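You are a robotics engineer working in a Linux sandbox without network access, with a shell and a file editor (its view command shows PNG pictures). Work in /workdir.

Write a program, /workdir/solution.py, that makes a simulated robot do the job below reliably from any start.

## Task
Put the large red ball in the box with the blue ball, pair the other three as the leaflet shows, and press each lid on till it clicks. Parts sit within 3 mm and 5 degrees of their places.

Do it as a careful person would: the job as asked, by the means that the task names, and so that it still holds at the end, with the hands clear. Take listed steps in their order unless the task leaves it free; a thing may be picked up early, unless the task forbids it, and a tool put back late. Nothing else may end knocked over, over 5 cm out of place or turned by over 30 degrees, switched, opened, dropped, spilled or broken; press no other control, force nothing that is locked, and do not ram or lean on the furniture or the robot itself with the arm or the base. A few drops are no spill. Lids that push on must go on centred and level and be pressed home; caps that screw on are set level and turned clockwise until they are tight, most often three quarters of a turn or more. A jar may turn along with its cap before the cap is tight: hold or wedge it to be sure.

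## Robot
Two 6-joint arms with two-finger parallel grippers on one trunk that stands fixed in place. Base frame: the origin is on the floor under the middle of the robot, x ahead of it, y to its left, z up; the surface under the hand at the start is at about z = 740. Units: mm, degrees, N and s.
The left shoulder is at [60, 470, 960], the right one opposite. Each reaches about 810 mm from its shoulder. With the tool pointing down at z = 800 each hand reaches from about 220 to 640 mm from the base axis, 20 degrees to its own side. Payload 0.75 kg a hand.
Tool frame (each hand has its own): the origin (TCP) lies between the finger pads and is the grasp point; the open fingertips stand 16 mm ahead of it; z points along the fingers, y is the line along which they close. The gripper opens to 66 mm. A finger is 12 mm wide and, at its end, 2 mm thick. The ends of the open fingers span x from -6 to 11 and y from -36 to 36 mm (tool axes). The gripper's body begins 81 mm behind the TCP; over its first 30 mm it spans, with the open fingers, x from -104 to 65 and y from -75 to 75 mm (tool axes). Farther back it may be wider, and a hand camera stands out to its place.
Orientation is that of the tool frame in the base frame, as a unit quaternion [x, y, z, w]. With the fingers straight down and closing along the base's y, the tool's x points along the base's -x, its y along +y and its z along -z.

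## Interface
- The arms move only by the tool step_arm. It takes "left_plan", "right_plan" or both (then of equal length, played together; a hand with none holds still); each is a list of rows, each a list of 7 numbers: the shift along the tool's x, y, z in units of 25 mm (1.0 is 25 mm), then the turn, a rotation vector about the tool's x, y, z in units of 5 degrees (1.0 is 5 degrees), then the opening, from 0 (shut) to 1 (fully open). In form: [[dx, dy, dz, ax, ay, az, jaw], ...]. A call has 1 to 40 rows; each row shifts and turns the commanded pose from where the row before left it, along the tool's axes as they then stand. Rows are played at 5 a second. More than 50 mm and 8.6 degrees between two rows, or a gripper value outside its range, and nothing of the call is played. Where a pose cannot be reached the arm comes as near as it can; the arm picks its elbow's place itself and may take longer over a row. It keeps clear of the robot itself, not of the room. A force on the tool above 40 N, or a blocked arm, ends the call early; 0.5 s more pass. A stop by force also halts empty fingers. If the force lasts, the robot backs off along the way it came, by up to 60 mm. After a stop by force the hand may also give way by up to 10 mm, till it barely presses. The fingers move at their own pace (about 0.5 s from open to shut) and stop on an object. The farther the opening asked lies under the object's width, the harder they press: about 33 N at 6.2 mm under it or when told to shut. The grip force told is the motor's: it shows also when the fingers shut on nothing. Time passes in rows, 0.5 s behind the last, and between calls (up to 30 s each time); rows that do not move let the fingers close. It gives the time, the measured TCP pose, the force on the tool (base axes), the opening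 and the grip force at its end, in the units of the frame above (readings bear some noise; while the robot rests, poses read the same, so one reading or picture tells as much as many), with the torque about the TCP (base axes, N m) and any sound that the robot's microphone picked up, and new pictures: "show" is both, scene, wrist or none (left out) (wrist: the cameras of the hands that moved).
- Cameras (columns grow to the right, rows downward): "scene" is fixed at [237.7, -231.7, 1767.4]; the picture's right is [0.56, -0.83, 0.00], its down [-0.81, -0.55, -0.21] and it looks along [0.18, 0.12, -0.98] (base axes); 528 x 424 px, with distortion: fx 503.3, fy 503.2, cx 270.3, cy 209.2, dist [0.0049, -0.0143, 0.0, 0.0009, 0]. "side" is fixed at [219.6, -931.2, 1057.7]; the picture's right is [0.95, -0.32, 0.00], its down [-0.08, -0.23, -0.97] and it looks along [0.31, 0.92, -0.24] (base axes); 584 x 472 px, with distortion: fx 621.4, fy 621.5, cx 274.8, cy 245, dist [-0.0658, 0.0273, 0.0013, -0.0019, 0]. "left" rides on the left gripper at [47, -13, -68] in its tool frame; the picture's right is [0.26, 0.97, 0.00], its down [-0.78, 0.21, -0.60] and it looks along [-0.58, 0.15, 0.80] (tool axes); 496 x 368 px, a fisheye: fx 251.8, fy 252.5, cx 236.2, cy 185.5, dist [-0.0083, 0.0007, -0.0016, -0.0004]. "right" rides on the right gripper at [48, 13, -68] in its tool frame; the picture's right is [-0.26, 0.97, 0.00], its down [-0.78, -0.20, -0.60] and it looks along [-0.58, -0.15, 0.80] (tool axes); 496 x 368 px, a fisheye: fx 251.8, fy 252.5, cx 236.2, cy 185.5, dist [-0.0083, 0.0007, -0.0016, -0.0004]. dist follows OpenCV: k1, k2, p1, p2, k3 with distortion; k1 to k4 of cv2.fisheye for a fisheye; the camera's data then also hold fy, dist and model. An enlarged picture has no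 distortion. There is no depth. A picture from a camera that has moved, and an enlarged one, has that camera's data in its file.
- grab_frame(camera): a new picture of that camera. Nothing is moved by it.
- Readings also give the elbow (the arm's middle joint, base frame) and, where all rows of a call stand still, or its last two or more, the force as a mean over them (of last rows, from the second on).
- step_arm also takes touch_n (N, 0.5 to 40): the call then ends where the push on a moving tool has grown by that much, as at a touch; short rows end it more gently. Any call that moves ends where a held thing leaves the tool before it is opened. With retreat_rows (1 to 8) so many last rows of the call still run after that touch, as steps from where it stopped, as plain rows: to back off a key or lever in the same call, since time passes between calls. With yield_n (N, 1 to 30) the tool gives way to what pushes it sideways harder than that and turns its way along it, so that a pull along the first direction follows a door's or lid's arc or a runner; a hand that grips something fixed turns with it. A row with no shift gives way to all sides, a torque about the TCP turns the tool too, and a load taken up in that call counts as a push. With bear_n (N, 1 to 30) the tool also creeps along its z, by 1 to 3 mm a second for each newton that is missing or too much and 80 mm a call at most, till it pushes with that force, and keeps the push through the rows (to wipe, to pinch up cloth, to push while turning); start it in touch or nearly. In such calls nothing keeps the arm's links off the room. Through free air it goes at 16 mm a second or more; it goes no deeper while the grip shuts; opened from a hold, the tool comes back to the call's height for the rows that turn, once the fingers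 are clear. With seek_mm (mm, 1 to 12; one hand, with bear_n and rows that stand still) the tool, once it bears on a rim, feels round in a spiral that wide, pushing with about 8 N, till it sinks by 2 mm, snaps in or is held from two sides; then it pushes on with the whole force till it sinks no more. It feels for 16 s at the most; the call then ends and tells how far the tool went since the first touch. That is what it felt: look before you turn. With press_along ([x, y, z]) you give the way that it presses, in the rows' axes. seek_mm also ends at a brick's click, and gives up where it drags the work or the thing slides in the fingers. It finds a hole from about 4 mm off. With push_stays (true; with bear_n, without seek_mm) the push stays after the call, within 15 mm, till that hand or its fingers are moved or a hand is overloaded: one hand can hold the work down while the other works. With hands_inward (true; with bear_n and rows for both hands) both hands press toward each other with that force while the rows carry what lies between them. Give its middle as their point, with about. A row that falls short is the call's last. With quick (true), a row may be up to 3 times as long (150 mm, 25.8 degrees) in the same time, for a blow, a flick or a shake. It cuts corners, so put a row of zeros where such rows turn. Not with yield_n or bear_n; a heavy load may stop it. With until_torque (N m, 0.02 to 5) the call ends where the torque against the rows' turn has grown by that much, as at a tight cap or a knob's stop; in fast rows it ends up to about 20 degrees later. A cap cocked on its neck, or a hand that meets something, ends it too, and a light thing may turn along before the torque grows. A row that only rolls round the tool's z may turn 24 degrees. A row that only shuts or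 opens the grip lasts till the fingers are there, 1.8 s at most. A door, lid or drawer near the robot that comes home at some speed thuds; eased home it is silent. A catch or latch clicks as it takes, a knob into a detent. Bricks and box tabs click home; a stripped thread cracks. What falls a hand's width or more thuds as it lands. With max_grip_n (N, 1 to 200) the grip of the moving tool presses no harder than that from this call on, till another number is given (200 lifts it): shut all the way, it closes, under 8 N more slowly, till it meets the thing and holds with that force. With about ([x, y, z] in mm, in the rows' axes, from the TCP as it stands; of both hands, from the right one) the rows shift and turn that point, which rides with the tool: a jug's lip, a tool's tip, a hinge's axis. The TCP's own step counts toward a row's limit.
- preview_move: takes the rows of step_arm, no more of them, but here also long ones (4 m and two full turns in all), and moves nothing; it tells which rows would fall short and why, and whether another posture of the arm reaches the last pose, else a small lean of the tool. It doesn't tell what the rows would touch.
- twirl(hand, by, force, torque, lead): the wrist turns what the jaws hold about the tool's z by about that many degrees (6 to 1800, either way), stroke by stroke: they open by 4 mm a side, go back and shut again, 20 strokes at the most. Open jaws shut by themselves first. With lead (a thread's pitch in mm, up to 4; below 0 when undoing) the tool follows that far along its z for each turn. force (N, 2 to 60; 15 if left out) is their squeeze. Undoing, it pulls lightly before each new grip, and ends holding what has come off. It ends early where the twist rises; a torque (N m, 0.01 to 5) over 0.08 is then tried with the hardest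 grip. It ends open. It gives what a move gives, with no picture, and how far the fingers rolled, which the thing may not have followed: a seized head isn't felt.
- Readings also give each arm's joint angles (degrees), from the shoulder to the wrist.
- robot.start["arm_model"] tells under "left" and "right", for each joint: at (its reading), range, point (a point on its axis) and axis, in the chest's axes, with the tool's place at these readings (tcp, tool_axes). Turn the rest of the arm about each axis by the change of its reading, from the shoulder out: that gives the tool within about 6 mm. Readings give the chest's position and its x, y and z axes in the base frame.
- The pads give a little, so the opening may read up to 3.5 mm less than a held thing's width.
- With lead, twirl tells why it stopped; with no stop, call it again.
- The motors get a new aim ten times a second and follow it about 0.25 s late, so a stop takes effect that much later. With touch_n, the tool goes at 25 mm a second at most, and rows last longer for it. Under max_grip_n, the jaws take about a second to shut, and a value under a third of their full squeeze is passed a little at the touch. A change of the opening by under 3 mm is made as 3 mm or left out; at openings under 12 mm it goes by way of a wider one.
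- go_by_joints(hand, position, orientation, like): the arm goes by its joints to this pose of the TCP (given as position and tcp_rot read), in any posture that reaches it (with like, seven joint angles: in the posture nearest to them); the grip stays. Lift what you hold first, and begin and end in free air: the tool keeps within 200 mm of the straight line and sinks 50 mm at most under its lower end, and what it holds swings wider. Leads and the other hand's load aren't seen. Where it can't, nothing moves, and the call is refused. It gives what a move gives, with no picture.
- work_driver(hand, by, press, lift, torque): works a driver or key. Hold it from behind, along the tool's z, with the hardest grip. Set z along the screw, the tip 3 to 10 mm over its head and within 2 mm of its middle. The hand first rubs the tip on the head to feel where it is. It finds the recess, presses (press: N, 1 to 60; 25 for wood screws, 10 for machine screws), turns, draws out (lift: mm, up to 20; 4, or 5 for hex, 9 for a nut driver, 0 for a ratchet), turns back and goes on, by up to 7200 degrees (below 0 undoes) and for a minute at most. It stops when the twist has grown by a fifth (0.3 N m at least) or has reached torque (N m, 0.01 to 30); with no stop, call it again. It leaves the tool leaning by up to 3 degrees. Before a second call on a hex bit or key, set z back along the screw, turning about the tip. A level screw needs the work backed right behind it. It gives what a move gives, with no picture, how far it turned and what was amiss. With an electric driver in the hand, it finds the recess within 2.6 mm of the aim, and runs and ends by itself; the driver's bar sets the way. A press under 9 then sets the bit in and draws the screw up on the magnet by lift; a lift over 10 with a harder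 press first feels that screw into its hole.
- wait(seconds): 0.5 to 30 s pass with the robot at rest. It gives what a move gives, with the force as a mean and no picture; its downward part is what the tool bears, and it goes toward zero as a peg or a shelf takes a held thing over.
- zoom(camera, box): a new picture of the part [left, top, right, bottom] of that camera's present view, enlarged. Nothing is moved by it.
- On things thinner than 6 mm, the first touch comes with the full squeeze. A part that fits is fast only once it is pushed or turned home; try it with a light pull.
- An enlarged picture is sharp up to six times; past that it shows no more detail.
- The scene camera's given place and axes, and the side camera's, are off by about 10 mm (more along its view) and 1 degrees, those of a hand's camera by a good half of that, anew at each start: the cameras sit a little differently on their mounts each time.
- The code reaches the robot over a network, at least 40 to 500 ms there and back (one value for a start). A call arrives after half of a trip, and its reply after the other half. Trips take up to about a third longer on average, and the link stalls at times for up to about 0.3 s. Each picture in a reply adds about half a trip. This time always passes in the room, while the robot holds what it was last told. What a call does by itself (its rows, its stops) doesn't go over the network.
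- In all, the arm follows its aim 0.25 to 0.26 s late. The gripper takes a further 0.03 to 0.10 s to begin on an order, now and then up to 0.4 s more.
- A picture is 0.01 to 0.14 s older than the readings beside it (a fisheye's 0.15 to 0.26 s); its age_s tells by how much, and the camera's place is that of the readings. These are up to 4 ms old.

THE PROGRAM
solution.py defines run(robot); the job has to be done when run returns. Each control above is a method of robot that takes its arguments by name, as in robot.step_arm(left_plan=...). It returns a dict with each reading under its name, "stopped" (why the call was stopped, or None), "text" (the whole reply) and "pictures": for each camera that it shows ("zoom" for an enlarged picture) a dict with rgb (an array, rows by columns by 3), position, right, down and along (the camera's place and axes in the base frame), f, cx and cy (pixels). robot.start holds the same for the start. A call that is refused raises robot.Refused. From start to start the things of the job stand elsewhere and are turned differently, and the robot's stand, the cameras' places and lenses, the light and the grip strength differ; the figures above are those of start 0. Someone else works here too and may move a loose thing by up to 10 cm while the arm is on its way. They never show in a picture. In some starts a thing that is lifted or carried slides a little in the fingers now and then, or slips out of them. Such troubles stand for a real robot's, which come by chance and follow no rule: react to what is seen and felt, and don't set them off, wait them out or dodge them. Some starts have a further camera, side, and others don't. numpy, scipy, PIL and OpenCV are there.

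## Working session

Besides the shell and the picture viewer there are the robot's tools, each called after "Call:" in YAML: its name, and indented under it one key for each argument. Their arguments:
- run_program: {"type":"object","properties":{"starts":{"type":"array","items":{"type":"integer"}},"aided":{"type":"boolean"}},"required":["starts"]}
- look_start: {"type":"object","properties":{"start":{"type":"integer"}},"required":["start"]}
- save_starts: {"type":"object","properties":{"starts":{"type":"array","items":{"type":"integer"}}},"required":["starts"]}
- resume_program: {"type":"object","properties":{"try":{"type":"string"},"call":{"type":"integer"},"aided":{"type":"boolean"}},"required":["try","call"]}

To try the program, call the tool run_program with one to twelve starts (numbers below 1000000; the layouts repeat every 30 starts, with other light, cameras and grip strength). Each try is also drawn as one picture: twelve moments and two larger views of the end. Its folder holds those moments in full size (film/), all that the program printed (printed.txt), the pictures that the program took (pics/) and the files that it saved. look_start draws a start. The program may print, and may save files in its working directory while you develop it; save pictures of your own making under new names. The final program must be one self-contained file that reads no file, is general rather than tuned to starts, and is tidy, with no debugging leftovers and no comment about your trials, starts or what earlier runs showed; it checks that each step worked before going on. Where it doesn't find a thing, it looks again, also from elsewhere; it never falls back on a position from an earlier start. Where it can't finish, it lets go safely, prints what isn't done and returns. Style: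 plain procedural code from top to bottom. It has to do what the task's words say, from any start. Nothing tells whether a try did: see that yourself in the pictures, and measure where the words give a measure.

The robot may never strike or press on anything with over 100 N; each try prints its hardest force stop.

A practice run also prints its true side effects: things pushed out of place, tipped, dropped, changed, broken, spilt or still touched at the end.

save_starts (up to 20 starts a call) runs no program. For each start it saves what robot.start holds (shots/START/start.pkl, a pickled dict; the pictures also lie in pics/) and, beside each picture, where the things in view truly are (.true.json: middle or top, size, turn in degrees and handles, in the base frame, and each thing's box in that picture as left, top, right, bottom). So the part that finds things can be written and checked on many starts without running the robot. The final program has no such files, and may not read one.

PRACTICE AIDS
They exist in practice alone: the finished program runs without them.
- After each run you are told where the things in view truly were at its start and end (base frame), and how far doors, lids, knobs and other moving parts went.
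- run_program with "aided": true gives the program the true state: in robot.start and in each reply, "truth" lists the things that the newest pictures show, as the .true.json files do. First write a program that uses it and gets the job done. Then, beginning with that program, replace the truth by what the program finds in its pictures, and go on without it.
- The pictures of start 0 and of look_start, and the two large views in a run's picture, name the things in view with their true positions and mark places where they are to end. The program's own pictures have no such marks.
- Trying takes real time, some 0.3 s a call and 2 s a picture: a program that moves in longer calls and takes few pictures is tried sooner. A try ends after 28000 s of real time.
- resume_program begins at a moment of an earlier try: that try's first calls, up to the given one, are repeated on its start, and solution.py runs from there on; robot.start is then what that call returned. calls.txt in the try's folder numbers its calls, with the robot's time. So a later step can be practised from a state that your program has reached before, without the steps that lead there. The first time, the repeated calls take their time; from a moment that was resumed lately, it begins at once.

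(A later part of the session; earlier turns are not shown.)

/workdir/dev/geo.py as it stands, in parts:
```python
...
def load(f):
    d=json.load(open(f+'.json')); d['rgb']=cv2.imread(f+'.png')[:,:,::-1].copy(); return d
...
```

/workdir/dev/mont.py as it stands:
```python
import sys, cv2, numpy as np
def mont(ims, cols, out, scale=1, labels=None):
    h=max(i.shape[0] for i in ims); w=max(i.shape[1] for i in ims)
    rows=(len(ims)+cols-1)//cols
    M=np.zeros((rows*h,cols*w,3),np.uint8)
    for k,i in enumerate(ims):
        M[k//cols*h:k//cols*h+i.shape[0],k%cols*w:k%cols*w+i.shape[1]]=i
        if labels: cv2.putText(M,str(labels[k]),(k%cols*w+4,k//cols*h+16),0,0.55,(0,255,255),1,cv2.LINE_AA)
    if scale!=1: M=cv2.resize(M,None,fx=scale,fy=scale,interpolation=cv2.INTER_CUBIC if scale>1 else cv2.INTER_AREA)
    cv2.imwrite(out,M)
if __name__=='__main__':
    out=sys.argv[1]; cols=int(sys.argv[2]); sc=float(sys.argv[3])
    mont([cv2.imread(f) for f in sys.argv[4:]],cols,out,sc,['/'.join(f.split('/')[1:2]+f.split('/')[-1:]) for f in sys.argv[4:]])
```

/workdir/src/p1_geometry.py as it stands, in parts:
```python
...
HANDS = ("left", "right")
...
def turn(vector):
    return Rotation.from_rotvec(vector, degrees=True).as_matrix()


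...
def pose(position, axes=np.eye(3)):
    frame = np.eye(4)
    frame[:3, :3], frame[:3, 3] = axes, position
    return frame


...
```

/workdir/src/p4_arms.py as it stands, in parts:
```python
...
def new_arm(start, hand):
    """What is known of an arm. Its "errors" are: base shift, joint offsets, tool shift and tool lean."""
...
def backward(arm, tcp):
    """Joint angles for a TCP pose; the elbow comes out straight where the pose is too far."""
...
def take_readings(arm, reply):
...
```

```bash
cd /workdir && cat src/p4_arms.py dev/e1.py dev/hook.py dev/lib.py
```

```text
# ---------------------------------------------------------------- the arms' model

def new_arm(start, hand):
    """What is known of an arm. Its "errors" are: base shift, joint offsets, tool shift and tool lean."""
    model = start["arm_model"][hand]
    shoulder, elbow, wrist = np.array(model["point"])[[1, 3, 5]]
    arm = dict(hand=hand, shoulder=shoulder + start["chest position"], upper=length(elbow - shoulder),
               fore=length(wrist - elbow), palm=length(model["tcp"] - wrist), errors=np.zeros(14), sightings=[],
               lags=[[] for _ in range(6)], opening=OPEN, lost=False)
    take_readings(arm, start)
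    arm["aim"] = arm["tcp"]
    arm["mount"] = inverse(arm["tcp"] @ TIPS) @ told_camera(start["pictures"][hand])
    return arm


def forward(arm, joints):
    waist = about_z(joints[0])
    forearm = waist @ about_y(joints[1] + joints[2])
    axes = forearm @ about_z(joints[3]) @ about_y(joints[4]) @ about_z(joints[5])
    elbow = arm["shoulder"] + arm["upper"] * (waist @ about_y(joints[1]))[:, 2]
    return pose(elbow + arm["fore"] * forearm[:, 2] + arm["palm"] * axes[:, 2], axes)


def backward(arm, tcp):
    """Joint angles for a TCP pose; the elbow comes out straight where the pose is too far."""
    wrist = tcp[:3, 3] - arm["palm"] * tcp[:3, 2] - arm["shoulder"]
    upper, fore = arm["upper"], arm["fore"]
    bend = np.arccos(np.clip((wrist @ wrist - upper ** 2 - fore ** 2) / (2 * upper * fore), -1, 1))
    lift = np.arccos(wrist[2] / length(wrist)) - np.arctan2(fore * np.sin(bend), upper + fore * np.cos(bend))
    joints = np.degrees([np.arctan2(wrist[1], wrist[0]), lift, bend])
    rest = (about_z(joints[0]) @ about_y(joints[1] + joints[2])).T @ tcp[:3, :3]
    return np.r_[joints, np.degrees([np.arctan2(rest[1, 2], rest[0, 2]), np.arccos(np.clip(rest[2, 2], -1, 1)),
                                     np.arctan2(rest[2, 1], -rest[2, 0])])]


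def tool_error(errors):
    return pose(errors[9:12], turn([errors[12], errors[13], 0])) @ TIPS


def tips_at(arm, joints):
    """The true frame between the fingertips at these joint readings."""
    errors = arm["errors"]
    return pose(errors[:3]) @ forward(arm, joints + errors[3:9]) @ tool_error(errors)


def joints_for(arm, tips):
    errors = arm["errors"]
    return backward(arm, pose(-errors[:3]) @ tips @ inverse(tool_error(errors))) - errors[3:9]


def tips_now(arm):
    return tips_at(arm, arm["joints"])


def take_readings(arm, reply):
    hand = arm["hand"]
    angles = np.array(reply[hand + "_joint angles"])
    sign = -SIDE[hand]
    axes = (about_z(sign * angles[0]) @ about_y(angles[1] + angles[3]) @ about_z(sign * angles[4])
            @ about_y(angles[5]) @ about_z(sign * angles[6]))
    arm["tcp"] = pose(reply[hand + "_position"], axes)
    arm["joints"] = backward(arm, arm["tcp"])
    arm["width"] = reply[hand + "_gripper_width"]
    arm["force"] = np.array(reply.get(hand + "_mean force", reply[hand + "_ft_force"]))


def learn_errors(arm):
    """Fits the arm's errors to all the true poses that its camera has taken from the rack."""
    sightings = arm["sightings"][:6] + arm["sightings"][6:][-24:]
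    doubt = np.array([15, 15, 4, 1.5, 1.2, 1.5, 2.5, 2.5, 2.5, 2, 2, 2, 0.4, 0.4])

    def misses(errors):
        base, tool = pose(errors[:3]), tool_error(errors)
        return np.concatenate([errors / doubt] + [
            weight @ gap(base @ forward(arm, joints + errors[3:9]) @ tool, tips) for joints, tips, weight in sightings])

    for _ in range(3):
        miss = misses(arm["errors"])
        jacobian = np.array([misses(arm["errors"] + 0.01 * step) - miss for step in np.eye(14)]).T / 0.01
        trust = np.ones(len(miss))
        for _ in range(4):
            step = np.linalg.lstsq(jacobian * trust[:, None], -miss * trust, rcond=None)[0]
            trust[14:] = (1 + ((miss + jacobian @ step)[14:] / 3) ** 2) ** -0.5
        arm["errors"] = arm["errors"] + step
        if np.abs(step).max() < 0.5:
            break


def loads(arm, joints):
    """Roughly what each joint bears of the arm's weight, in N m."""
    waist, tcp = about_z(joints[0]), forward(arm, joints)
    forearm = waist @ about_y(joints[1] + joints[2]) @ about_z(joints[3])
    wrist = np.cross(UP, 0.7 * tcp[:3, 2])
    elbow = wrist + np.cross(UP, 3.45 * forearm[:, 2])
    return np.array([0, elbow @ waist[:, 1] + 6.3 * np.sin(np.radians(joints[1])), elbow @ waist[:, 1],
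                     wrist @ forearm[:, 2], wrist @ forearm[:, 1], 0])


def lag_limits(arm, joints):
    """By how much each joint's aim must lead for the joint to slide down (row 0) or up (row 1).

    The joints sag and stick. The estimate is a regression on the lags that this arm has shown so far.
    """
    load = loads(arm, joints)
    limits = np.zeros((2, 6))
    for j in range(6):
        rows = np.array([[*joints, load[j], way, 0] for way in (-1, 1)] + arm["lags"][j][-50:])
        where, borne, way, lag = rows[:, :6], rows[:, 6], rows[:, 7], rows[:, 8]
        usual = SAG[j] * borne + way * (DRAG[j] + DRAG_PER_LOAD[j] * np.abs(borne))
        terms = np.c_[0.15 + 0 * way, 0.4 * SAG[j] * borne, 0.4 * (usual - SAG[j] * borne)]
        apart = ((where[:, None, :5] - where[None, :, :5]) ** 2).sum(2)
        kin = terms @ terms.T + 0.015 * np.exp(-apart / 200) * (1 + (way[:, None] == way))
        limits[:, j] = usual[:2] + kin[:2, 2:] @ np.linalg.solve(kin[2:, 2:] + 0.012 * np.eye(len(rows) - 2),
                                                                 (lag - usual)[2:])
    return limits


# ---------------------------------------------------------------- moving

def play(job, arm, aims, **options):
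    """Sends the arm through commanded TCP poses, and keeps its readings and the sounds that were heard."""
    for first in range(0, len(aims), 40):
        rows, last = [], arm["aim"]
        for aim in aims[first:first + 40]:
            step = inverse(last) @ aim
            rows.append([*(step[:3, 3] / 25).tolist(), *(turn_of(step[:3, :3]) / 5).tolist(),
                         float(np.clip(arm["opening"] / OPEN, 0, 1))])
            last = aim
        reply = job["robot"].step_arm(**{arm["hand"] + "_plan": rows}, **options)
        arm["aim"] = last
        take_readings(arm, reply)
        job["clicks"] += "click" in reply["text"]
        if reply["stopped"]:
            arm["aim"], arm["lost"] = arm["tcp"], True
            raise RuntimeError(f"the {arm['hand']} arm was stopped: {reply['stopped']}")


def follow(job, arm, path):
    """Takes the joints along a path, with the aim leading each one by its friction, and ends without strain."""
    start, path = arm["joints"], np.array(path)
    first, last = lag_limits(arm, start), lag_limits(arm, path[-1])
    way, aims = np.zeros(6), []
    moving = np.abs(path - start).max(0) > LEAST_STEP
    for i, change in enumerate(np.diff(path, axis=0, prepend=[start])):
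        way = np.where(moving & (np.abs(change) > 1e-4), np.sign(change), way)
        limits = first + (last - first) * (i + 1) / len(path)
        aims.append(path[i] + limits.mean(0) + way * (limits[1] - limits[0]) / 2)
    aims += [aims[-1]] * 3 + [path[-1] + last.mean(0)]
    aims = np.clip(aims, AIM_LIMITS[0], AIM_LIMITS[1])
    play(job, arm, [forward(arm, aim) for aim in aims])
    load, lag = loads(arm, arm["joints"]), aims[-2] - arm["joints"]
    slid = (way * (arm["joints"] - np.vstack([start, path[:-1]]))).max(0)
    for j in np.flatnonzero((slid > 3 * LEAST_STEP) | (way * (path[-1] - arm["joints"]) > 2 * LEAST_STEP)):
        arm["lags"][j].append([*arm["joints"], load[j], way[j], lag[j]])


def hand_axes(lean, spin):
    """Tool axes whose z has the level part lean, turned by spin from the usual way round."""
    sine = min(length(lean), 0.999)
    axis = unit(np.array([lean[1], -lean[0], 0.0]))
    return turn(axis * np.degrees(np.arcsin(sine))) @ about_z(spin) @ about_y(180)


def spin_of(tips):
    return heading(hand_axes(tips[:2, 2], 0).T @ tips[:3, :3]) * -1


def straight_path(arm, start, goal, step):
    """Frames on the straight way of the fingertips; the wrist rolls the way that its joint allows."""
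    a, b = joints_for(arm, start), joints_for(arm, goal)
    spin, roughly = spin_of(start), (b[0] - a[0]) - (b[5] - a[5])
    roll = (spin_of(goal) - spin - roughly + 180) % 360 - 180 + roughly
    shift, lean = goal[:3, 3] - start[:3, 3], goal[:2, 2] - start[:2, 2]
    count = int(1.3 * max(length(shift) / step, (abs(roll) + 80 * length(lean)) / 6.5)) + 2
    parts = np.arange(1, count + 1) / count
    parts = parts - 0.3 * np.sin(2 * np.pi * parts) / (2 * np.pi)
    return [pose(start[:3, 3] + s * shift, hand_axes(start[:2, 2] + s * lean, spin + s * roll)) for s in parts]


def move(job, arm, goals, step):
    """Moves the fingertips straight from one goal to the next, by about step mm a row."""
    frames = [tips_now(arm)]
    for goal in goals:
        frames += straight_path(arm, frames[-1], goal, step)
    follow(job, arm, [joints_for(arm, frame) for frame in frames[1:]])


def settle(job, arm, goal, tolerance, step=2.0):
    """Moves to a goal nearby, and goes on correcting till the readings show it within the tolerance."""
    for _ in range(7):
        miss = gap(goal, tips_now(arm))
        if length(miss[:3] * [1, 1, 0.6]) < tolerance and length(miss[3:]) < 0.5 + tolerance:
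            return
        move(job, arm, [goal], step)


def set_fingers(job, arm, opening, **options):
    arm["opening"] = opening
    play(job, arm, [arm["aim"]] * 6, **options)


def take_up_aim(job, arm):
    """Makes the commanded pose known, at the start and after a stop. The hand has to be in free air."""
    aim = forward(arm, arm["joints"] + lag_limits(arm, arm["joints"]).mean(0))
    reply = job["robot"].go_by_joints(hand=arm["hand"], position=aim[:3, 3].tolist(),
                                      orientation=Rotation.from_matrix(aim[:3, :3]).as_quat().tolist())
    arm["aim"], arm["lost"] = aim, False
    take_readings(arm, reply)


def park(job, arm):
    """Takes a hand out to its side, clear of the other arm and of the scene camera's view."""
    now = tips_now(arm)
    place = np.array([380, 540 * SIDE[arm["hand"]], TABLE + 170])
    if length(now[:3, 3] - place) > 60:
        spin = np.clip(arm["joints"][0] - arm["joints"][5], -90, 90)
        move(job, arm, [raised(now, max(TABLE + 80 - now[2, 3], 0)), pose(place, hand_axes([0, 0], spin))], 35)


# ---------------------------------------------------------------- looking

def scene_picture(job):
    picture = prepared(job["robot"].grab_frame(camera="scene")["pictures"]["scene"], job["balance"])
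    picture["camera"] = job["scene"]
    return picture


def scene_zoom(job, points):
    """An enlarged scene picture that holds these points."""
    whole = dict(job["robot"].start["pictures"]["scene"], camera=job["scene"])
    size = np.array(whole["rgb"].shape[1::-1])
    pixels = pixels_of(whole, points)
    span = size * np.clip((np.ptp(pixels, axis=0) / size).max(), 1 / 6, 1)
    corner = np.clip((pixels.min(0) + pixels.max(0) - span) / 2, 0, size - span)
    reply = job["robot"].zoom(camera="scene", box=[int(value) for value in (*corner, *(corner + span))])
    picture = prepared(reply["pictures"]["zoom"], job["balance"])
    picture["camera"] = job["scene"]
    return picture


def corners(frame, half_x, half_y):
    return apply(frame, [[x, y, 0] for x in (-half_x, half_x) for y in (-half_y, half_y)])


def raw_hand_picture(job, arm):
    return job["robot"].grab_frame(camera=arm["hand"])["pictures"][arm["hand"]]


def hand_picture(job, arm):
    """A picture of the hand's camera, with the fingers masked and the camera's true pose as the model has it."""
    picture = prepared(raw_hand_picture(job, arm), arm["balance"])
    picture["camera"] = tips_now(arm) @ arm["mount"]
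    fingers = np.zeros(picture["free"].shape, np.uint8)
    for side in (-1, 1):
        for back in range(0, 80, 4):
            points = np.vstack([finger_section(arm["width"], back + more, side) for more in (0, 4)])
            pixels = project(picture, apply(inverse(arm["mount"]), points))
            cv2.fillConvexPoly(fingers, cv2.convexHull(np.rint(pixels).astype(np.int32)), 1)
    picture["free"] &= cv2.dilate(fingers, disc(4)) == 0
    return picture


def find_mount(job, arm):
    """Finds where the camera sits on the hand, from the outline of the fingers."""
    picture = prepared(raw_hand_picture(job, arm))
    edges = finger_edges(arm["width"])
    fit = fit_model(picture, inverse(picture["camera"]) @ arm["tcp"] @ TIPS, lambda eye: edges, (0, 0, 0),
                    (5, 5, 6, 0.3, 0.3, 0.3), 0.97)
    arm["mount"], arm["balance"] = inverse(fit["seen"]), colour_balance(picture)
    return fit["share"] > 0.8


def sight_rack(job, arm, picture):
    """Takes the camera's true pose from the rack in the picture, and learns the arm's errors from it."""
    rack, tips = job["rack"], tips_now(arm)
    spread = np.array([3, 3, 3, 1, 1, 1]) * (3.5 if len(arm["sightings"]) < 5 else 0.7)
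    fit = fit_model(picture, inverse(picture["camera"]) @ rack, lambda eye: rack_edges(eye, job["covered"]),
                    apply(inverse(rack), tips[:3, 3]), spread, 0.9 if len(arm["sightings"]) < 5 else 0.55)
    if fit["share"] < 0.45 or fit["count"] < 120:
        return False
    picture["camera"] = rack @ inverse(fit["seen"])
    axes = np.kron(np.eye(2), rack[:3, :3])
    doubt = 4 * axes @ fit["doubt"] @ axes.T + np.diag([0.25, 0.25, 0.25, 0.08, 0.08, 0.08]) ** 2
    arm["sightings"].append((arm["joints"], picture["camera"] @ inverse(arm["mount"]),
                             np.linalg.inv(np.linalg.cholesky(doubt))))
    learn_errors(arm)
    return True


def calibrate(job, arm):
    """Looks at the rack from several poses, to learn how the true hand differs from its readings."""
    side, rack = SIDE[arm["hand"]], job["rack"][:3, 3]
    middle = np.array([min(rack[0] - 50, 460), side * max(side * rack[1] + 60, 30), TABLE])
    outward = unit(middle[:2] - arm["shoulder"][:2])
    views = ((190, 0.3 * outward, 0), (130, (0.45, 0), 20 * side), (100, (0.1, -0.45 * side), -50 * side),
             (130, 0.25 * outward, -100 * side), (110, (0.5, 0), -170 * side), (90, 0.3 * outward, -170 * side))
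    mounted = False
    for _ in range(2):
        for height, lean, spin in views:
            move(job, arm, [pose(middle + height * UP, hand_axes(lean, spin))], 30)
            mounted = mounted or find_mount(job, arm)
            if mounted:
                sight_rack(job, arm, hand_picture(job, arm))
        if len(arm["sightings"]) >= 5:
            return
    raise RuntimeError(f"the {arm['hand']} hand's camera does not find the rack")


def run(robot):
    job=dict(robot=robot,clicks=0,covered=set(),arms={h:new_arm(robot.start,h) for h in HANDS})
    for arm in job['arms'].values(): take_up_aim(job,arm); park(job,arm)
    raw=robot.grab_frame(camera='scene')['pictures']['scene']
    job['balance']=colour_balance(raw);p=prepared(raw,job['balance'])
    r=find_rack(p); job['rack']=pose([*r[:2,3],TABLE],about_z(heading(r))); job['scene']=job['rack']@inverse(r)@p['camera']
    z=scene_zoom(job,corners(job['rack'],75,170))
    f=fit_model(z,inverse(job['scene'])@job['rack'],rack_edges,(0,0,20),(2,2,12,.7,.7,.5),.5)
    job['scene']=job['rack']@inverse(f['seen']); note('scene',f['share'],gap(job['scene'],p['camera']),job['rack'][:3,3],heading(job['rack']))
    W,H=raw['rgb'].shape[1::-1]
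    for x in (0,.45):
        for y in (0,.45): robot.zoom(camera='scene',box=[int(x*W),int(y*H),int((x+.55)*W),int((y+.55)*H)])
    rng=np.random.default_rng(0)
    for arm in job['arms'].values():
        calibrate(job,arm); note(arm['errors'])
        t=tips_now(arm)
        for i in range(4): settle(job,arm,pose(rng.uniform(-8,8,3))@t,.5)
        park(job,arm)


# ---- development logging
import pickle as _pk, time as _tm, traceback as _tb
np.set_printoptions(suppress=True, linewidth=200, precision=2)
_LOG=[]; _NOTES=[]; _EV=[]
def note(*a): _NOTES.append('[%d] '%len(_LOG)+' '.join(('%.2f'%x if isinstance(x,float) else str(x)) for x in a))
class _Proxy:
    def __init__(s,r): s._r=r; s.start=r.start; s.Refused=r.Refused
    def __getattr__(s,n):
        def call(**k):
            r=getattr(s._r,n)(**k)
            for p in (r.get('pictures') or {}).values(): p['call']=len(_LOG)+1
            _LOG.append((n,k,{a:b for a,b in r.items() if a!='pictures'}))
            extra=[l for l in r['text'].split('\n') if not l.startswith(('left_','right_','chest','time','truth')) and 'joints allow' not in l and 'times; it' not in l and l]
            if extra: note('TEXT',extra)
            return r
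        return call
def _keep(kind,picture,**k):
    _EV.append(dict(kind=kind,n=len(_LOG),pic={a:b for a,b in picture.items() if a not in('rgb','colour','layers','free')},free=np.packbits(picture['free']),**k))
_prepared=prepared
def prepared(picture,balance=1.0):
    p=_prepared(picture,balance); p['balance']=balance; return p
_fit_model=fit_model
def fit_model(picture,guess,model,centre,spread,enough):
    f=_fit_model(picture,guess,model,centre,spread,enough)
    _keep('fit',picture,guess=guess,edges=model(inverse(f['seen'])[:3,3]).astype(np.float32),centre=centre,spread=spread,fit=f,by=_tb.extract_stack()[-2].name)
    return f
_fit_ball=fit_ball
def fit_ball(picture,colour,near,reach,depth):
    b=_fit_ball(picture,colour,near,reach,depth); _keep('ball',picture,colour=colour,near=near,reach=reach,depth=depth,ball=b); return b
_sight_rack=sight_rack
def sight_rack(job,arm,picture):
    t=tips_now(arm); ok=_sight_rack(job,arm,picture); f=_EV[-1]['fit']
    note('sight',arm['hand'],ok,f['share'],f['count'],gap(picture['camera']@inverse(arm['mount']),t)); return ok
_settle=settle
def settle(job,arm,goal,*a,**k):
    n=len(_LOG); r=_settle(job,arm,goal,*a,**k); note('settle',len(_LOG)-n,goal[:3,3].round(),gap(tips_now(arm),goal),'F',arm['force']); return r
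_run=run
def run(robot):
    t=_tm.process_time()
    try: _run(_Proxy(robot))
    finally:
        note('cpu',_tm.process_time()-t)
        _pk.dump((_LOG,_EV),open('log.pkl','wb')); open('notes.txt','w').write('\n'.join(_NOTES)+'\n')
import glob,pickle,sys,time
for _f in sorted(glob.glob('/workdir/src/p*.py')): exec(compile(open(_f).read(),_f,'exec'))
from mont import mont
np.set_printoptions(suppress=True,linewidth=200,precision=2)
def draw(pic,seen,model,im=None,col=(0,0,255),sc=2):
    if im is None: im=cv2.resize(np.ascontiguousarray(pic['rgb'][:,:,::-1]),None,fx=sc,fy=sc,interpolation=cv2.INTER_CUBIC)
    e=model(inverse(seen)[:3,3]); at,n=edge_view(pic,seen,e)
    for u in at[in_view(pic,at)]: cv2.circle(im,tuple(int(round(x*16)) for x in (u+.5)*sc-.5),14,col,-1,cv2.LINE_AA,4)
    return im
```

```bash
cd /workdir && for s in 2 17 22 24; do echo == $s; cat runs/013_start$s/notes.txt | cut -c1-220; done; ls runs/013_start2/pics; head -20 runs/013_start2/calls.txt | cut -c1-150
```

```text
== 2
[5] TEXT ['taken']
[6] scene 0.85 [  5.8   16.14 -13.26  -1.06   0.42   0.08] [489.22 126.85 740.  ] 0.10
[12] TEXT ['taken']
[13] TEXT ['taken']
[13] sight left True 0.82 1014 [ 6.66 20.81 -0.98  4.2  -0.62 -5.26]
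[15] TEXT ['taken']
[15] sight left True 0.78 666 [ 0.14  0.16  0.21 -0.1   0.6   0.12]
[17] TEXT ['taken']
[17] sight left True 0.70 942 [-1.35 -0.18 -0.96 -0.41  0.27 -0.18]
[19] TEXT ['taken']
[19] sight left True 0.77 859 [-0.46  0.57  0.39 -0.32 -0.04  0.09]
[21] TEXT ['taken']
[21] sight left True 0.80 778 [ 1.28 -0.17  0.78  0.33  0.24  0.05]
[23] TEXT ['taken']
[23] sight left True 0.80 806 [ 0.73  0.37  0.29  0.09  0.19 -0.21]
[23] [11.85 17.75  1.68 -1.18  0.38 -0.22  2.59  1.9   3.47  0.11  0.11 -0.84 -0.23 -0.37]
[30] settle 7 [441. 181. 823.] [ 1.31 -0.31  0.22 -0.2  -0.23  0.02] F [ 1.1 -0.6  1.2]
[32] settle 2 [431. 190. 837.] [-0.06 -0.4   0.03 -0.17  0.14  0.12] F [ 0.5 -1.1 -0.1]
[39] settle 7 [441. 189. 831.] [-0.25 -0.19  0.28 -0.04 -0.06 -0.31] F [ 0.7 -1.  -0.9]
[46] settle 7 [446. 190. 822.] [-0.59 -1.05  1.37 -0.13  0.03 -0.03] F [-0.9  0.9  0. ]
[49] TEXT ['taken']
[50] TEXT ['taken']
[50] sight right True 0.79 899 [ 5.05 13.64  3.52  0.32  2.18 -2.65]
[52] TEXT ['taken']
[52] sight right True 0.80 355 [1.37 1.48 0.51 0.51 0.19 0.28]
[54] TEXT ['taken']
[54] sight right True 0.61 795 [-0.8   1.7  -0.48  1.01  0.56  0.3 ]
[56] TEXT ['taken']
[56] sight right True 0.71 1083 [ 1.94 -0.4   0.83 -0.11  0.26 -0.12]
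[58] TEXT ['taken']
[58] sight right True 0.72 779 [-0.97 -0.38 -0.87 -0.01  0.3   0.12]
[60] TEXT ['taken']
[60] sight right True 0.73 950 [-0.53  0.27  0.05  0.24 -0.05  0.1 ]
[60] [15.1   8.96 -0.5   0.86  0.1  -0.77  0.73  1.81  3.53  0.49  0.42 -1.3  -0.16 -0.34]
[67] settle 7 [446. -36. 834.] [ 0.94 -0.88  0.56 -0.34 -0.24 -0.01] F [ 0.5  0.6 -0.3]
[69] settle 2 [435. -23. 831.] [ 0.02 -0.49 -0.07 -0.12 -0.01 -0.03] F [-0.5  0.6 -0.3]
[73] settle 4 [437. -30. 823.] [ 0.28  0.24  0.32  0.07 -0.23  0.21] F [ 1.6 -0.3 -0.4]
[80] settle 7 [434. -26. 832.] [-0.69 -1.57 -0.97 -0.32  0.07 -0.04] F [ 0.1  1.1 -0.3]
[81] cpu 5.61
== 17
[5] TEXT ['taken']
[6] scene 0.80 [  7.47 -19.58  30.68   1.08   0.39   0.18] [492.12 -52.58 740.  ] 0.84
[12] TEXT ['taken']
[13] TEXT ['taken']
[13] sight left True 0.86 950 [ 7.89 -9.58 -3.47  2.03  0.27  0.56]
[15] TEXT ['taken']
[15] sight left True 0.78 599 [0.47 0.45 0.24 0.17 0.27 0.12]
[17] TEXT ['taken']
[17] sight left True 0.76 870 [ 0.78  0.67 -0.7   0.14 -0.27 -0.09]
[19] TEXT ['taken']
[19] sight left True 0.79 1057 [-0.35 -0.05 -0.37  0.04 -0.07  0.03]
[21] TEXT ['taken']
[21] sight left True 0.84 762 [-0.46  0.2  -0.09  0.3  -0.07 -0.01]
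[23] TEXT ['taken']
[23] sight left True 0.83 880 [ 0.29 -0.03  0.13  0.1   0.21 -0.05]
[23] [  2.37 -21.75   0.49   0.88   0.19   0.09   1.15   1.36   0.23   0.01   0.18   0.12   0.09   0.18]
[26] settle 3 [444.  26. 823.] [ 0.07 -0.22  0.07 -0.19 -0.38  0.16] F [ 0.3 -0.5 -1. ]
[28] settle 2 [435.  35. 837.] [ 0.25  0.04 -0.55 -0.08 -0.2   0.15] F [ 2.5 -2.7 -0.6]
[34] settle 6 [444.  34. 831.] [ 0.09 -0.16  0.3  -0.   -0.01  0.02] F [-0.3  0.3 -0.7]
[35] settle 1 [449.  35. 823.] [-0.24 -0.01  0.53  0.23  0.17 -0.06] F [-0.6  0.4 -0.6]
[38] TEXT ['taken']
[39] TEXT ['taken']
[39] sight right True 0.76 917 [  9.83 -14.19  -1.6   -3.37  -0.95   1.85]
[41] TEXT ['taken']
[41] sight right True 0.68 693 [ 0.58 -0.82 -0.4   0.65  0.32  0.38]
[43] TEXT ['taken']
[43] sight right True 0.57 953 [-0.31 -0.4  -0.57  0.08  0.53  0.22]
[45] TEXT ['taken']
[45] sight right True 0.71 849 [-0.89  0.35 -0.28  0.06 -0.3   0.19]
[47] TEXT ['taken']
[47] sight right True 0.75 794 [ 0.11 -0.11 -0.14  0.18 -0.26  0.11]
[49] TEXT ['taken']
[49] sight right True 0.71 813 [ 0.32  0.21 -0.08 -0.19  0.01  0.1 ]
[49] [ 12.49 -12.36   1.39   0.95   0.44  -0.11  -2.95   1.09  -0.35   0.08   0.45  -0.55  -0.02   0.1 ]
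[53] settle 4 [ 447. -120.  835.] [-0.37  0.11 -0.53  0.04  0.05  0.02] F [ 0.9 -0.1 -0.8]
[60] settle 7 [ 436. -107.  832.] [-2.36 -2.38 -2.71 -0.45  0.37 -0.22] F [-0.7 -0.3 -0.7]
[67] settle 7 [ 438. -114.  824.] [ 0.14 -0.3   0.42  0.11 -0.32  0.1 ] F [ 0.1  0.8 -1.3]
[70] settle 3 [ 435. -110.  834.] [-0.38 -0.26  0.1  -0.17  0.1   0.05] F [-1.4 -0.6 -0.3]
[71] cpu 6.04
== 22
[5] TEXT ['taken']
[6] scene 0.83 [-9.06  1.44  3.46 -0.14 -0.56 -0.04] [468.76 -91.07 740.  ] 0.83
[12] TEXT ['taken']
[13] TEXT ['taken']
[13] sight left True 0.75 1091 [-15.51   1.82   0.39   0.51   0.71  -1.56]
[15] TEXT ['taken']
[15] sight left True 0.76 436 [-0.49  1.25 -0.19  0.6   0.85 -0.15]
[17] TEXT ['taken']
[17] sight left True 0.63 896 [-0.67  0.34 -1.31 -0.04 -0.22 -0.27]
[19] TEXT ['taken']
[19] sight left True 0.70 1040 [ 0.28  0.54 -0.16 -0.09 -0.25  0.02]
[21] TEXT ['taken']
[21] sight left True 0.74 765 [-0.1  -0.32 -0.19  0.41  0.09  0.18]
[23] TEXT ['taken']
[23] sight left True 0.75 904 [ 0.12  0.12 -0.35 -0.07  0.09 -0.1 ]
[23] [-19.14  -5.77   1.41   1.06  -0.11   0.44  -0.93   0.53   2.99   0.11   0.1   -0.6    0.15  -0.13]
[30] settle 7 [422.  25. 825.] [ 0.41 -0.25 -1.74  0.06 -0.07 -0.14] F [ 0.1  0.  -0.5]
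[37] settle 7 [412.  34. 838.] [ 0.64  0.55  0.18  0.19 -0.07 -0.14] F [-0.7 -0.8 -0.1]
[44] settle 7 [421.  32. 833.] [ 0.26 -1.62  0.12 -0.27  0.    0.14] F [ 2.4 -2.4 -0.7]
[51] settle 7 [426.  34. 824.] [ 0.79 -0.8   0.7  -0.15 -0.15 -0.06] F [ 0.5  0.2 -0.2]
[54] TEXT ['taken']
[55] TEXT ['taken']
[55] sight right True 0.86 1048 [-14.24   0.54  -0.04  -1.43  -1.4   -0.24]
[57] TEXT ['taken']
[57] sight right True 0.80 674 [-0.47  0.97  0.39  0.65 -0.76  0.43]
[59] TEXT ['taken']
[59] sight right True 0.77 923 [-0.71 -0.41 -0.39  0.17  0.35  0.15]
[61] TEXT ['taken']
[61] sight right True 0.81 957 [ 0.4   0.31  0.05 -0.11  0.26  0.09]
[63] TEXT ['taken']
[63] sight right True 0.81 820 [-0.08  0.45  0.   -0.08 -0.06 -0.09]
[65] TEXT ['taken']
[65] sight right True 0.84 838 [-0.03  0.37 -0.01 -0.01  0.08  0.04]
[65] [-12.81  -2.9    0.33   1.55   0.29  -0.2   -3.3    0.11   3.02   0.16   0.09  -0.44  -0.46  -0.13]
[67] settle 2 [ 424. -157.  835.] [ 0.37  0.18 -0.14  0.15 -0.02 -0.04] F [2.3 0.9 1.1]
[74] settle 7 [ 414. -144.  832.] [-0.57  0.22 -0.24 -0.01  0.13  0.09] F [ 0.1 -0.2 -0.8]
[80] settle 6 [ 416. -151.  823.] [ 0.23  0.11  0.11  0.04 -0.23 -0.  ] F [ 0.7  0.3 -0.2]
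[84] settle 4 [ 413. -147.  833.] [ 0.25  0.14  0.01  0.03 -0.11  0.17] F [-0.3  0.1  0.1]
[85] cpu 5.85
== 24
[5] TEXT ['taken']
[6] scene 0.81 [  3.5    0.5  -12.32   0.     0.17  -0.03] [537.53  58.86 740.  ] 0.30
[12] TEXT ['taken']
[13] TEXT ['taken']
[13] sight left True 0.80 1067 [ 2.72 -9.68  2.21  1.19 -3.64 -3.3 ]
[15] TEXT ['taken']
[15] sight left True 0.76 896 [-2.3  -0.04 -0.63 -0.06  0.15 -0.24]
[17] TEXT ['taken']
[17] sight left True 0.68 991 [-1.24  0.33 -1.02 -0.14  0.05 -0.1 ]
[19] TEXT ['taken']
[19] sight left True 0.75 882 [ 0.53  0.47  0.05  0.19 -0.    0.02]
[21] TEXT ['taken']
[21] sight left True 0.81 987 [ 0.19 -0.01  0.06  0.27  0.06  0.01]
[23] TEXT ['taken']
[23] sight left True 0.82 846 [-0.44  0.24 -0.25  0.05 -0.07 -0.13]
[23] [-9.08 -9.59  1.22 -0.13  0.28  0.04  2.69 -2.41  2.64  0.02  0.16 -0.23  0.18 -0.12]
[25] settle 2 [462. 114. 824.] [ 0.23 -0.37  0.31 -0.09  0.07  0.05] F [ 1.7 -1.7  0.3]
[30] settle 5 [452. 123. 838.] [ 0.37 -0.19  0.38 -0.02 -0.11 -0.06] F [ 1.1 -1.  -0.4]
[32] settle 2 [462. 122. 832.] [-0.22  0.05 -0.06 -0.02  0.13 -0.06] F [ 0.8 -1.1 -0.1]
[39] settle 7 [467. 123. 823.] [-1.4   0.7  -0.61  0.16  0.37  0.07] F [-0.8  0.5 -0.4]
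[42] TEXT ['taken']
[43] TEXT ['taken']
[43] sight right True 0.78 1124 [ 6.32 -9.54 -2.09 -2.45  3.45 -0.43]
[45] TEXT ['taken']
[45] sight right True 0.78 809 [-0.71 -0.26  0.1   0.36 -0.06  0.18]
[47] TEXT ['taken']
[47] sight right True 0.67 941 [-0.26 -1.69 -0.93  0.44  0.15  0.29]
[49] TEXT ['taken']
[49] sight right True 0.74 1076 [ 0.67  0.34  0.06  0.05 -0.14  0.03]
[51] TEXT ['taken']
[51] sight right True 0.83 1006 [-0.28 -0.36 -0.37  0.1  -0.23  0.04]
[53] TEXT ['taken']
[53] sight right True 0.79 878 [-0.44 -0.48 -0.49 -0.17 -0.17  0.02]
[53] [19.92 -4.07  0.29  0.4  -0.17  0.37  0.58  3.53  0.74  0.19  0.02 -0.61 -0.   -0.05]
[58] settle 5 [465. -37. 834.] [ 0.23  0.21  0.03 -0.05 -0.03  0.08] F [-0.1 -0.7 -0.2]
[59] settle 1 [454. -24. 831.] [-0.18 -0.15 -0.34 -0.15  0.27 -0.09] F [ 0.2 -1.  -0.3]
[66] settle 7 [456. -31. 823.] [-0.12 -0.57 -0.02 -0.24  0.01 -0.04] F [ 0.4 -0.1 -0.6]
[68] settle 2 [454. -27. 833.] [-0.37  0.04 -0.15 -0.07  0.05 -0.05] F [ 0.5 -0.1  0. ]
[69] cpu 6.16
000_left.json
000_left.png
000_right.json
000_right.png
000_scene.json
000_scene.png
000_side.json
000_side.png
007_scene.json
007_scene.png
008_zoom.json
008_zoom.png
009_zoom.json
009_zoom.png
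010_zoom.json
010_zoom.png
011_zoom.json
011_zoom.png
012_zoom.json
012_zoom.png
015_left.json
015_left.png
016_left.json
016_left.png
019_left.json
019_left.png
022_left.json
022_left.png
025_left.json
025_left.png
028_left.json
028_left.png
030_left.json
030_left.png
067_right.json
067_right.png
068_right.json
068_right.png
070_right.json
070_right.png
073_right.json
073_right.png
075_right.json
075_right.png
078_right.json
078_right.png
080_right.json
080_right.png
1 1.0 s go_by_joints
2 6.0 s step_arm
3 7.1 s go_by_joints
4 13.3 s step_arm
5 13.6 s grab_frame
6 14.9 s zoom
7 15.5 s zoom
8 16.0 s zoom
9 16.4 s zoom
10 16.8 s zoom
11 21.9 s step_arm
12 22.2 s grab_frame
13 22.8 s grab_frame
14 27.1 s step_arm
15 27.4 s grab_frame
16 34.4 s step_arm
17 34.7 s grab_frame
18 40.4 s step_arm
19 40.7 s grab_frame
20 47.0 s step_arm
```

```bash
cd /workdir && cat > dev/j1.py <<'E'
import sys; sys.path.insert(0,'/workdir/dev')
exec(open('/workdir/dev/lib.py').read())
run,st,a,b=sys.argv[1],int(sys.argv[2]),int(sys.argv[3]),int(sys.argv[4])
L,EV=pickle.load(open(f'runs/{run}_start{st}/log.pkl','rb'))
S=pickle.load(open(f'shots/{st}/start.pkl','rb'))
arms={h:new_arm(S,h) for h in HANDS}
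for i,(n,k,r) in enumerate(L):
    if n=='go_by_joints':
        arm=arms[k['hand']]; arm['aim']=pose(k['position'],Rotation.from_quat(k['orientation']).as_matrix()); take_readings(arm,r)
    if n=='step_arm':
        h='left' if 'left_plan' in k else 'right'; arm=arms[h]; aims=[]
        for row in k[h+'_plan']:
            arm['aim']=arm['aim']@pose(np.array(row[:3])*25,turn(np.array(row[3:6])*5)); aims.append(backward(arm,arm['aim']))
        q0=arm['joints']; take_readings(arm,r)
        if a<=i+1<=b:
            print(i+1,len(aims),'lead',aims[-2]-q0,'moved',arm['joints']-q0,'lag',aims[-2]-arm['joints'],'rest',aims[-1]-arm['joints'])
E
python3 dev/j1.py 013 17 50 70; python3 dev/j1.py 013 22 24 51
```

```text
50 12 lead [-1.34 -2.28 -0.05  0.38  0.52 -1.43] moved [-1.01 -0.37  0.13  0.51  0.55 -1.42] lag [-0.33 -1.91 -0.18 -0.13 -0.02 -0.01] rest [-0.13 -1.22 -0.58 -0.15 -0.24  0.11]
51 7 lead [-0.41 -2.09 -0.58 -0.14 -0.53  0.08] moved [-0.15 -0.22  0.01 -0.38 -0.48  0.03] lag [-0.25 -1.86 -0.58  0.23 -0.05  0.05] rest [-0.02 -1.08 -0.58  0.23  0.15  0.05]
52 7 lead [-0.03 -0.3  -0.58  0.26  0.37  0.05] moved [0.01 0.05 0.1  0.09 0.25 0.01] lag [-0.03 -0.36 -0.68  0.17  0.11  0.03] rest [-0.03 -1.13 -0.68  0.14  0.03  0.03]
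53 6 lead [-0.03 -1.13 -0.68  0.26  0.03  0.03] moved [-0.01  0.01  0.02  0.41 -0.03 -0.21] lag [-0.03 -1.13 -0.7  -0.14  0.05  0.24] rest [-0.03 -1.13 -0.7  -0.2   0.05  0.24]
54 17 lead [ 2.35  0.23 -1.48 -1.26 -0.23  3.16] moved [ 2.22  0.6  -0.44 -1.21  0.24  3.13] lag [ 0.13 -0.37 -1.03 -0.04 -0.48  0.03] rest [-0.09 -1.15 -0.63  0.01 -0.39 -0.1 ]
55 7 lead [-0.33 -1.92 -0.63  0.06 -0.64 -0.24] moved [-0.04 -0.2  -0.    0.02 -0.49 -0.16] lag [-0.28 -1.72 -0.63  0.04 -0.15 -0.09] rest [-0.08 -0.95 -0.63  0.03  0.01 -0.06]
56 7 lead [-0.28 -0.18 -0.63  0.04  0.18 -0.06] moved [ 0.02  0.36 -0.08 -0.06  0.52  0.06] lag [-0.3  -0.54 -0.55  0.1  -0.34 -0.12] rest [-0.1  -1.28 -0.55  0.09 -0.48 -0.12]
57 7 lead [-0.32 -2.02 -0.14  0.1  -0.63 -0.12] moved [-0.01 -0.18  0.1  -0.19 -1.02  0.18] lag [-0.31 -1.84 -0.25  0.3   0.39 -0.3 ] rest [-0.1  -1.13 -0.65  0.29  0.45 -0.3 ]
58 7 lead [-0.32 -1.14 -0.65  0.39  0.53 -0.33] moved [-0.01 -0.02  0.05  0.01  0.66 -0.02] lag [-0.31 -1.12 -0.7   0.38 -0.13 -0.31] rest [-0.1  -1.12 -0.7   0.33 -0.13 -0.28]
59 6 lead [-0.31 -1.12 -1.1   0.45 -0.13 -0.31] moved [-0.01  0.   -0.41  0.29 -0.09  0.  ] lag [-0.31 -1.12 -0.69  0.15 -0.04 -0.32] rest [-0.09 -1.12 -0.29  0.08 -0.04 -0.28]
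60 8 lead [-0.31 -1.12  0.15  0.08 -0.04 -0.32] moved [ 0.02  0.    0.79 -0.11  0.2   0.03] lag [-0.33 -1.12 -0.65  0.19 -0.24 -0.35] rest [-0.12 -1.12 -1.01  0.19 -0.24 -0.32]
61 11 lead [-1.13 -0.16  0.45  0.58 -1.91 -1.32] moved [-0.74  0.31  0.65  0.33 -2.06 -0.97] lag [-0.39 -0.47 -0.2   0.25  0.15 -0.35] rest [-0.18 -1.19 -0.4   0.18  0.12 -0.33]
62 8 lead [-0.42 -1.91 -0.04  0.29  0.12 -0.5 ] moved [-0.01 -0.2   0.23  0.19  0.37 -0.4 ] lag [-0.4  -1.71 -0.27  0.1  -0.25 -0.1 ] rest [-0.18 -1.01 -0.54  0.01 -0.21 -0.02]
63 7 lead [-0.42 -0.3  -0.24  0.01 -0.16 -0.02] moved [-0.05  0.06  0.24 -0.07 -0.7   0.02] lag [-0.37 -0.36 -0.48  0.08  0.54 -0.04] rest [-0.14 -1.05 -0.76  0.08  0.48 -0.04]
64 6 lead [-0.37 -0.36 -1.05  0.08  0.44 -0.04] moved [-0.15 -0.   -0.03  0.37  0.73 -0.24] lag [-0.21 -0.36 -1.02 -0.3  -0.3   0.2 ] rest [ 0.02 -1.05 -0.75 -0.3  -0.19  0.2 ]
65 6 lead [ 0.25 -0.36 -1.02 -0.39 -0.08  0.2 ] moved [-0.    0.06 -0.17  0.01 -0.4  -0.22] lag [ 0.26 -0.42 -0.86 -0.4   0.32  0.42] rest [ 0.03 -1.11 -0.59 -0.31  0.19  0.42]
66 6 lead [ 0.31 -1.11 -0.59 -0.55  0.07  0.51] moved [ 0.02  0.02 -0.09 -0.01  0.06  0.03] lag [ 0.29 -1.14 -0.5  -0.53  0.01  0.48] rest [ 0.04 -1.14 -0.5  -0.38  0.15  0.39]
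67 7 lead [ 0.32 -1.83 -0.23 -0.63  0.01  0.48] moved [ 0.11 -0.23  0.49 -0.51 -0.26  0.41] lag [ 0.21 -1.6  -0.72 -0.12  0.27  0.06] rest [-0.05 -0.91 -0.99  0.08  0.41 -0.02]
68 13 lead [ 0.81 -2.43 -1.99 -0.13  1.91  0.82] moved [ 0.67 -0.72 -0.99 -0.08  1.9   0.65] lag [ 0.14 -1.71 -1.   -0.05  0.01  0.16] rest [-0.12 -1.03 -0.76 -0.05  0.08  0.08]
69 6 lead [-0.38 -0.36 -1.02 -0.05  0.02  0.09] moved [ 0.    0.   -0.03  0.3   0.23  0.  ] lag [-0.38 -0.36 -0.99 -0.34 -0.2   0.09] rest [-0.13 -1.03 -0.74 -0.34 -0.13  0.09]
70 6 lead [-0.39 -0.36 -0.74 -0.51 -0.06  0.09] moved [-0.05  0.06 -0.11 -0.33  0.15  0.06] lag [-0.33 -0.42 -0.63 -0.19 -0.22  0.03] rest [-0.08 -1.09 -0.63 -0.02 -0.28  0.03]
24 11 lead [-0.33  1.03 -2.27 -0.2  -0.37 -0.01] moved [-0.08  1.4  -0.93  0.09 -0.07 -0.37] lag [-0.25 -0.37 -1.34 -0.29 -0.3   0.36] rest [ 0.06 -1.16 -0.89 -0.29 -0.19  0.36]
25 7 lead [ 0.05 -0.36 -1.5  -0.29 -0.4   0.67] moved [-0.01  0.16 -0.37 -0.09 -0.19  0.49] lag [ 0.06 -0.52 -1.13 -0.19 -0.22  0.18] rest [ 0.06 -1.31 -0.63 -0.19 -0.07 -0.13]
26 6 lead [ 0.06 -2.11 -0.11 -0.19 -0.07 -0.44] moved [ 0.01 -0.05  0.03  0.19  0.02 -0.38] lag [ 0.05 -2.06 -0.14 -0.39 -0.09 -0.06] rest [ 0.05 -1.28 -0.62 -0.39 -0.09  0.25]
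27 6 lead [ 0.05 -2.13 -0.05 -0.62 -0.09  0.25] moved [-0.02 -0.28  0.57 -0.29 -0.29 -0.12] lag [ 0.07 -1.85 -0.61 -0.33  0.19  0.38] rest [ 0.07 -1.04 -1.14 -0.1   0.19  0.38]
28 6 lead [ 0.07 -0.22 -1.67  0.13  0.34  0.69] moved [ 0.    0.05 -0.11  0.2   0.06  0.2 ] lag [ 0.07 -0.27 -1.56 -0.06  0.27  0.48] rest [ 0.07 -1.04 -1.12 -0.3   0.13  0.17]
29 6 lead [ 0.07 -0.24 -1.65 -0.3   0.27  0.17] moved [ 0.03  0.03 -0.34 -0.51  0.51  0.24] lag [ 0.03 -0.27 -1.32  0.22 -0.23 -0.07] rest [ 0.03 -1.05 -0.84  0.22 -0.37 -0.07]
30 7 lead [ 0.03 -0.24 -0.84  0.45 -0.54 -0.07] moved [-0.03  0.37 -0.07  0.51 -0.49 -0.03] lag [ 0.06 -0.61 -0.76 -0.06 -0.04 -0.03] rest [ 0.06 -1.4  -0.76 -0.29 -0.01 -0.03]
31 19 lead [-0.44 -5.78  3.55 -0.21 -0.17 -0.61] moved [-0.09 -3.78  3.79 -0.3  -0.11 -0.09] lag [-0.35 -2.   -0.24  0.09 -0.06 -0.52] rest [-0.05 -1.24 -0.72  0.09 -0.06 -0.21]
32 6 lead [-0.41 -2.05 -0.17  0.3  -0.06 -0.52] moved [-0.1  -0.06  0.07  0.2  -0.01 -0.3 ] lag [-0.32 -1.99 -0.25  0.1  -0.05 -0.22] rest [ 0.01 -1.21 -0.74 -0.11 -0.05  0.09]
33 6 lead [ 0.   -1.99 -0.25  0.1  -0.05  0.09] moved [ 0.01 -0.03  0.02 -0.    0.02  0.01] lag [-0.01 -1.96 -0.26  0.11 -0.07  0.08] rest [-0.01 -1.18 -0.76 -0.11 -0.07  0.08]
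34 6 lead [-0.33 -1.18 -0.76  0.11 -0.07  0.08] moved [-0.01 -0.01  0.01  0.01 -0.09 -0.02] lag [-0.32 -1.17 -0.77  0.1   0.02  0.1 ] rest [ 0.01 -1.17 -0.77 -0.11  0.02  0.1 ]
35 6 lead [ 0.01 -1.17 -0.77  0.1   0.04  0.1 ] moved [-0.   -0.06  0.1   0.   -0.24 -0.01] lag [ 0.01 -1.1  -0.86  0.1   0.28  0.1 ] rest [ 0.01 -1.1  -0.86 -0.11  0.26  0.1 ]
36 6 lead [ 0.01 -0.32 -0.86  0.1   0.5   0.1 ] moved [ 0.    0.07 -0.09 -0.1   0.32  0.01] lag [ 0.01 -0.39 -0.77  0.2   0.17  0.1 ] rest [ 0.01 -1.17 -0.77 -0.01  0.07  0.1 ]
37 6 lead [ 0.01 -1.17 -0.77  0.33  0.09  0.1 ] moved [ 0.02  0.03 -0.1   0.39  0.27  0.13] lag [-0.02 -1.2  -0.67 -0.06 -0.18 -0.04] rest [-0.02 -1.2  -0.67 -0.32 -0.18 -0.04]
38 13 lead [ 1.03  1.42 -3.35 -0.92  0.19  1.16] moved [ 0.54  1.78 -2.18 -0.57  0.1   0.73] lag [ 0.49 -0.37 -1.17 -0.35  0.08  0.43] rest [ 0.16 -1.15 -0.67 -0.11 -0.01  0.12]
39 7 lead [ 0.54 -1.15 -0.17  0.13 -0.01  0.13] moved [ 0.32 -0.02  0.13  0.39 -0.02 -0.07] lag [ 0.22 -1.13 -0.3  -0.26  0.01  0.2 ] rest [-0.13 -1.13 -0.78 -0.47  0.01  0.2 ]
40 7 lead [-0.49 -0.34 -0.78 -0.69  0.01  0.2 ] moved [-0.08  0.04 -0.02 -0.11  0.18  0.12] lag [-0.4  -0.39 -0.76 -0.58 -0.17  0.08] rest [-0.08 -1.18 -0.76 -0.4  -0.17  0.08]
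41 7 lead [-0.43 -1.18 -0.76 -0.58 -0.26  0.08] moved [-0.21 -0.07  0.13 -0.29 -0.45  0.08] lag [-0.22 -1.1  -0.88 -0.29  0.19 -0.  ] rest [ 0.12 -1.1  -0.88 -0.11  0.28 -0.  ]
42 7 lead [ 0.46 -0.31 -1.36  0.08  0.38 -0.  ] moved [ 0.17  0.06 -0.21 -0.03  0.05  0.19] lag [ 0.29 -0.37 -1.15  0.11  0.32 -0.19] rest [-0.04 -1.16 -0.67 -0.08  0.27 -0.19]
43 7 lead [-0.37 -1.16 -0.19  0.11  0.39 -0.5 ] moved [-0.13 -0.06  0.52  0.31  0.15 -0.44] lag [-0.24 -1.1  -0.71 -0.21  0.24 -0.07] rest [ 0.08 -1.1  -1.17 -0.39  0.16  0.25]
44 7 lead [ 0.41 -0.31 -1.64 -0.58  0.24  0.25] moved [ 0.02  0.21 -0.61 -0.31 -0.    0.02] lag [ 0.39 -0.52 -1.03 -0.27  0.24  0.22] rest [ 0.07 -1.31 -0.61 -0.1   0.16  0.22]
45 12 lead [ 0.94  0.66 -1.44 -0.32 -0.71  1.23] moved [ 0.64  1.15 -0.32 -0.38 -0.33  0.93] lag [ 0.29 -0.5  -1.12  0.05 -0.38  0.3 ] rest [-0.02 -1.28 -0.71  0.05 -0.3  -0.02]
46 6 lead [-0.34 -2.06 -0.31  0.2  -0.45 -0.05] moved [-0.07 -0.07  0.06  0.28 -0.59 -0.06] lag [-0.27 -1.99 -0.37 -0.09  0.15  0.01] rest [ 0.04 -1.21 -0.76 -0.23  0.25  0.01]
47 6 lead [ 0.04 -1.21 -0.76 -0.23  0.37  0.01] moved [ 0.   -0.01 -0.   -0.    0.01  0.  ] lag [ 0.04 -1.21 -0.76 -0.23  0.35  0.01] rest [ 0.04 -1.21 -0.76 -0.23  0.27  0.01]
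48 6 lead [ 0.04 -1.21 -0.76 -0.23  0.42  0.01] moved [ 0.01 -0.08  0.15 -0.    0.43  0.01] lag [ 0.03 -1.13 -0.91 -0.23 -0.01  0.  ] rest [ 0.03 -1.13 -0.91 -0.23 -0.13  0.  ]
49 6 lead [ 0.03 -0.35 -1.3  -0.23 -0.24  0.  ] moved [ 0.    0.06 -0.18 -0.    0.22  0.  ] lag [ 0.03 -0.42 -1.12 -0.23 -0.46  0.  ] rest [ 0.03 -1.19 -0.72 -0.23 -0.36  0.  ]
50 6 lead [ 0.03 -1.19 -0.33 -0.23 -0.52  0.  ] moved [ 0.   -0.06  0.27 -0.   -0.41  0.  ] lag [ 0.03 -1.13 -0.6  -0.23 -0.11  0.  ] rest [ 0.03 -1.13 -0.99 -0.23  0.01  0.  ]
51 6 lead [ 0.03 -0.35 -1.38 -0.23  0.01  0.  ] moved [ 0.02  0.1  -0.33 -0.01 -0.07  0.02] lag [ 0.01 -0.46 -1.05 -0.22  0.09 -0.02] rest [ 0.01 -1.23 -0.68 -0.22  0.09 -0.02]
```

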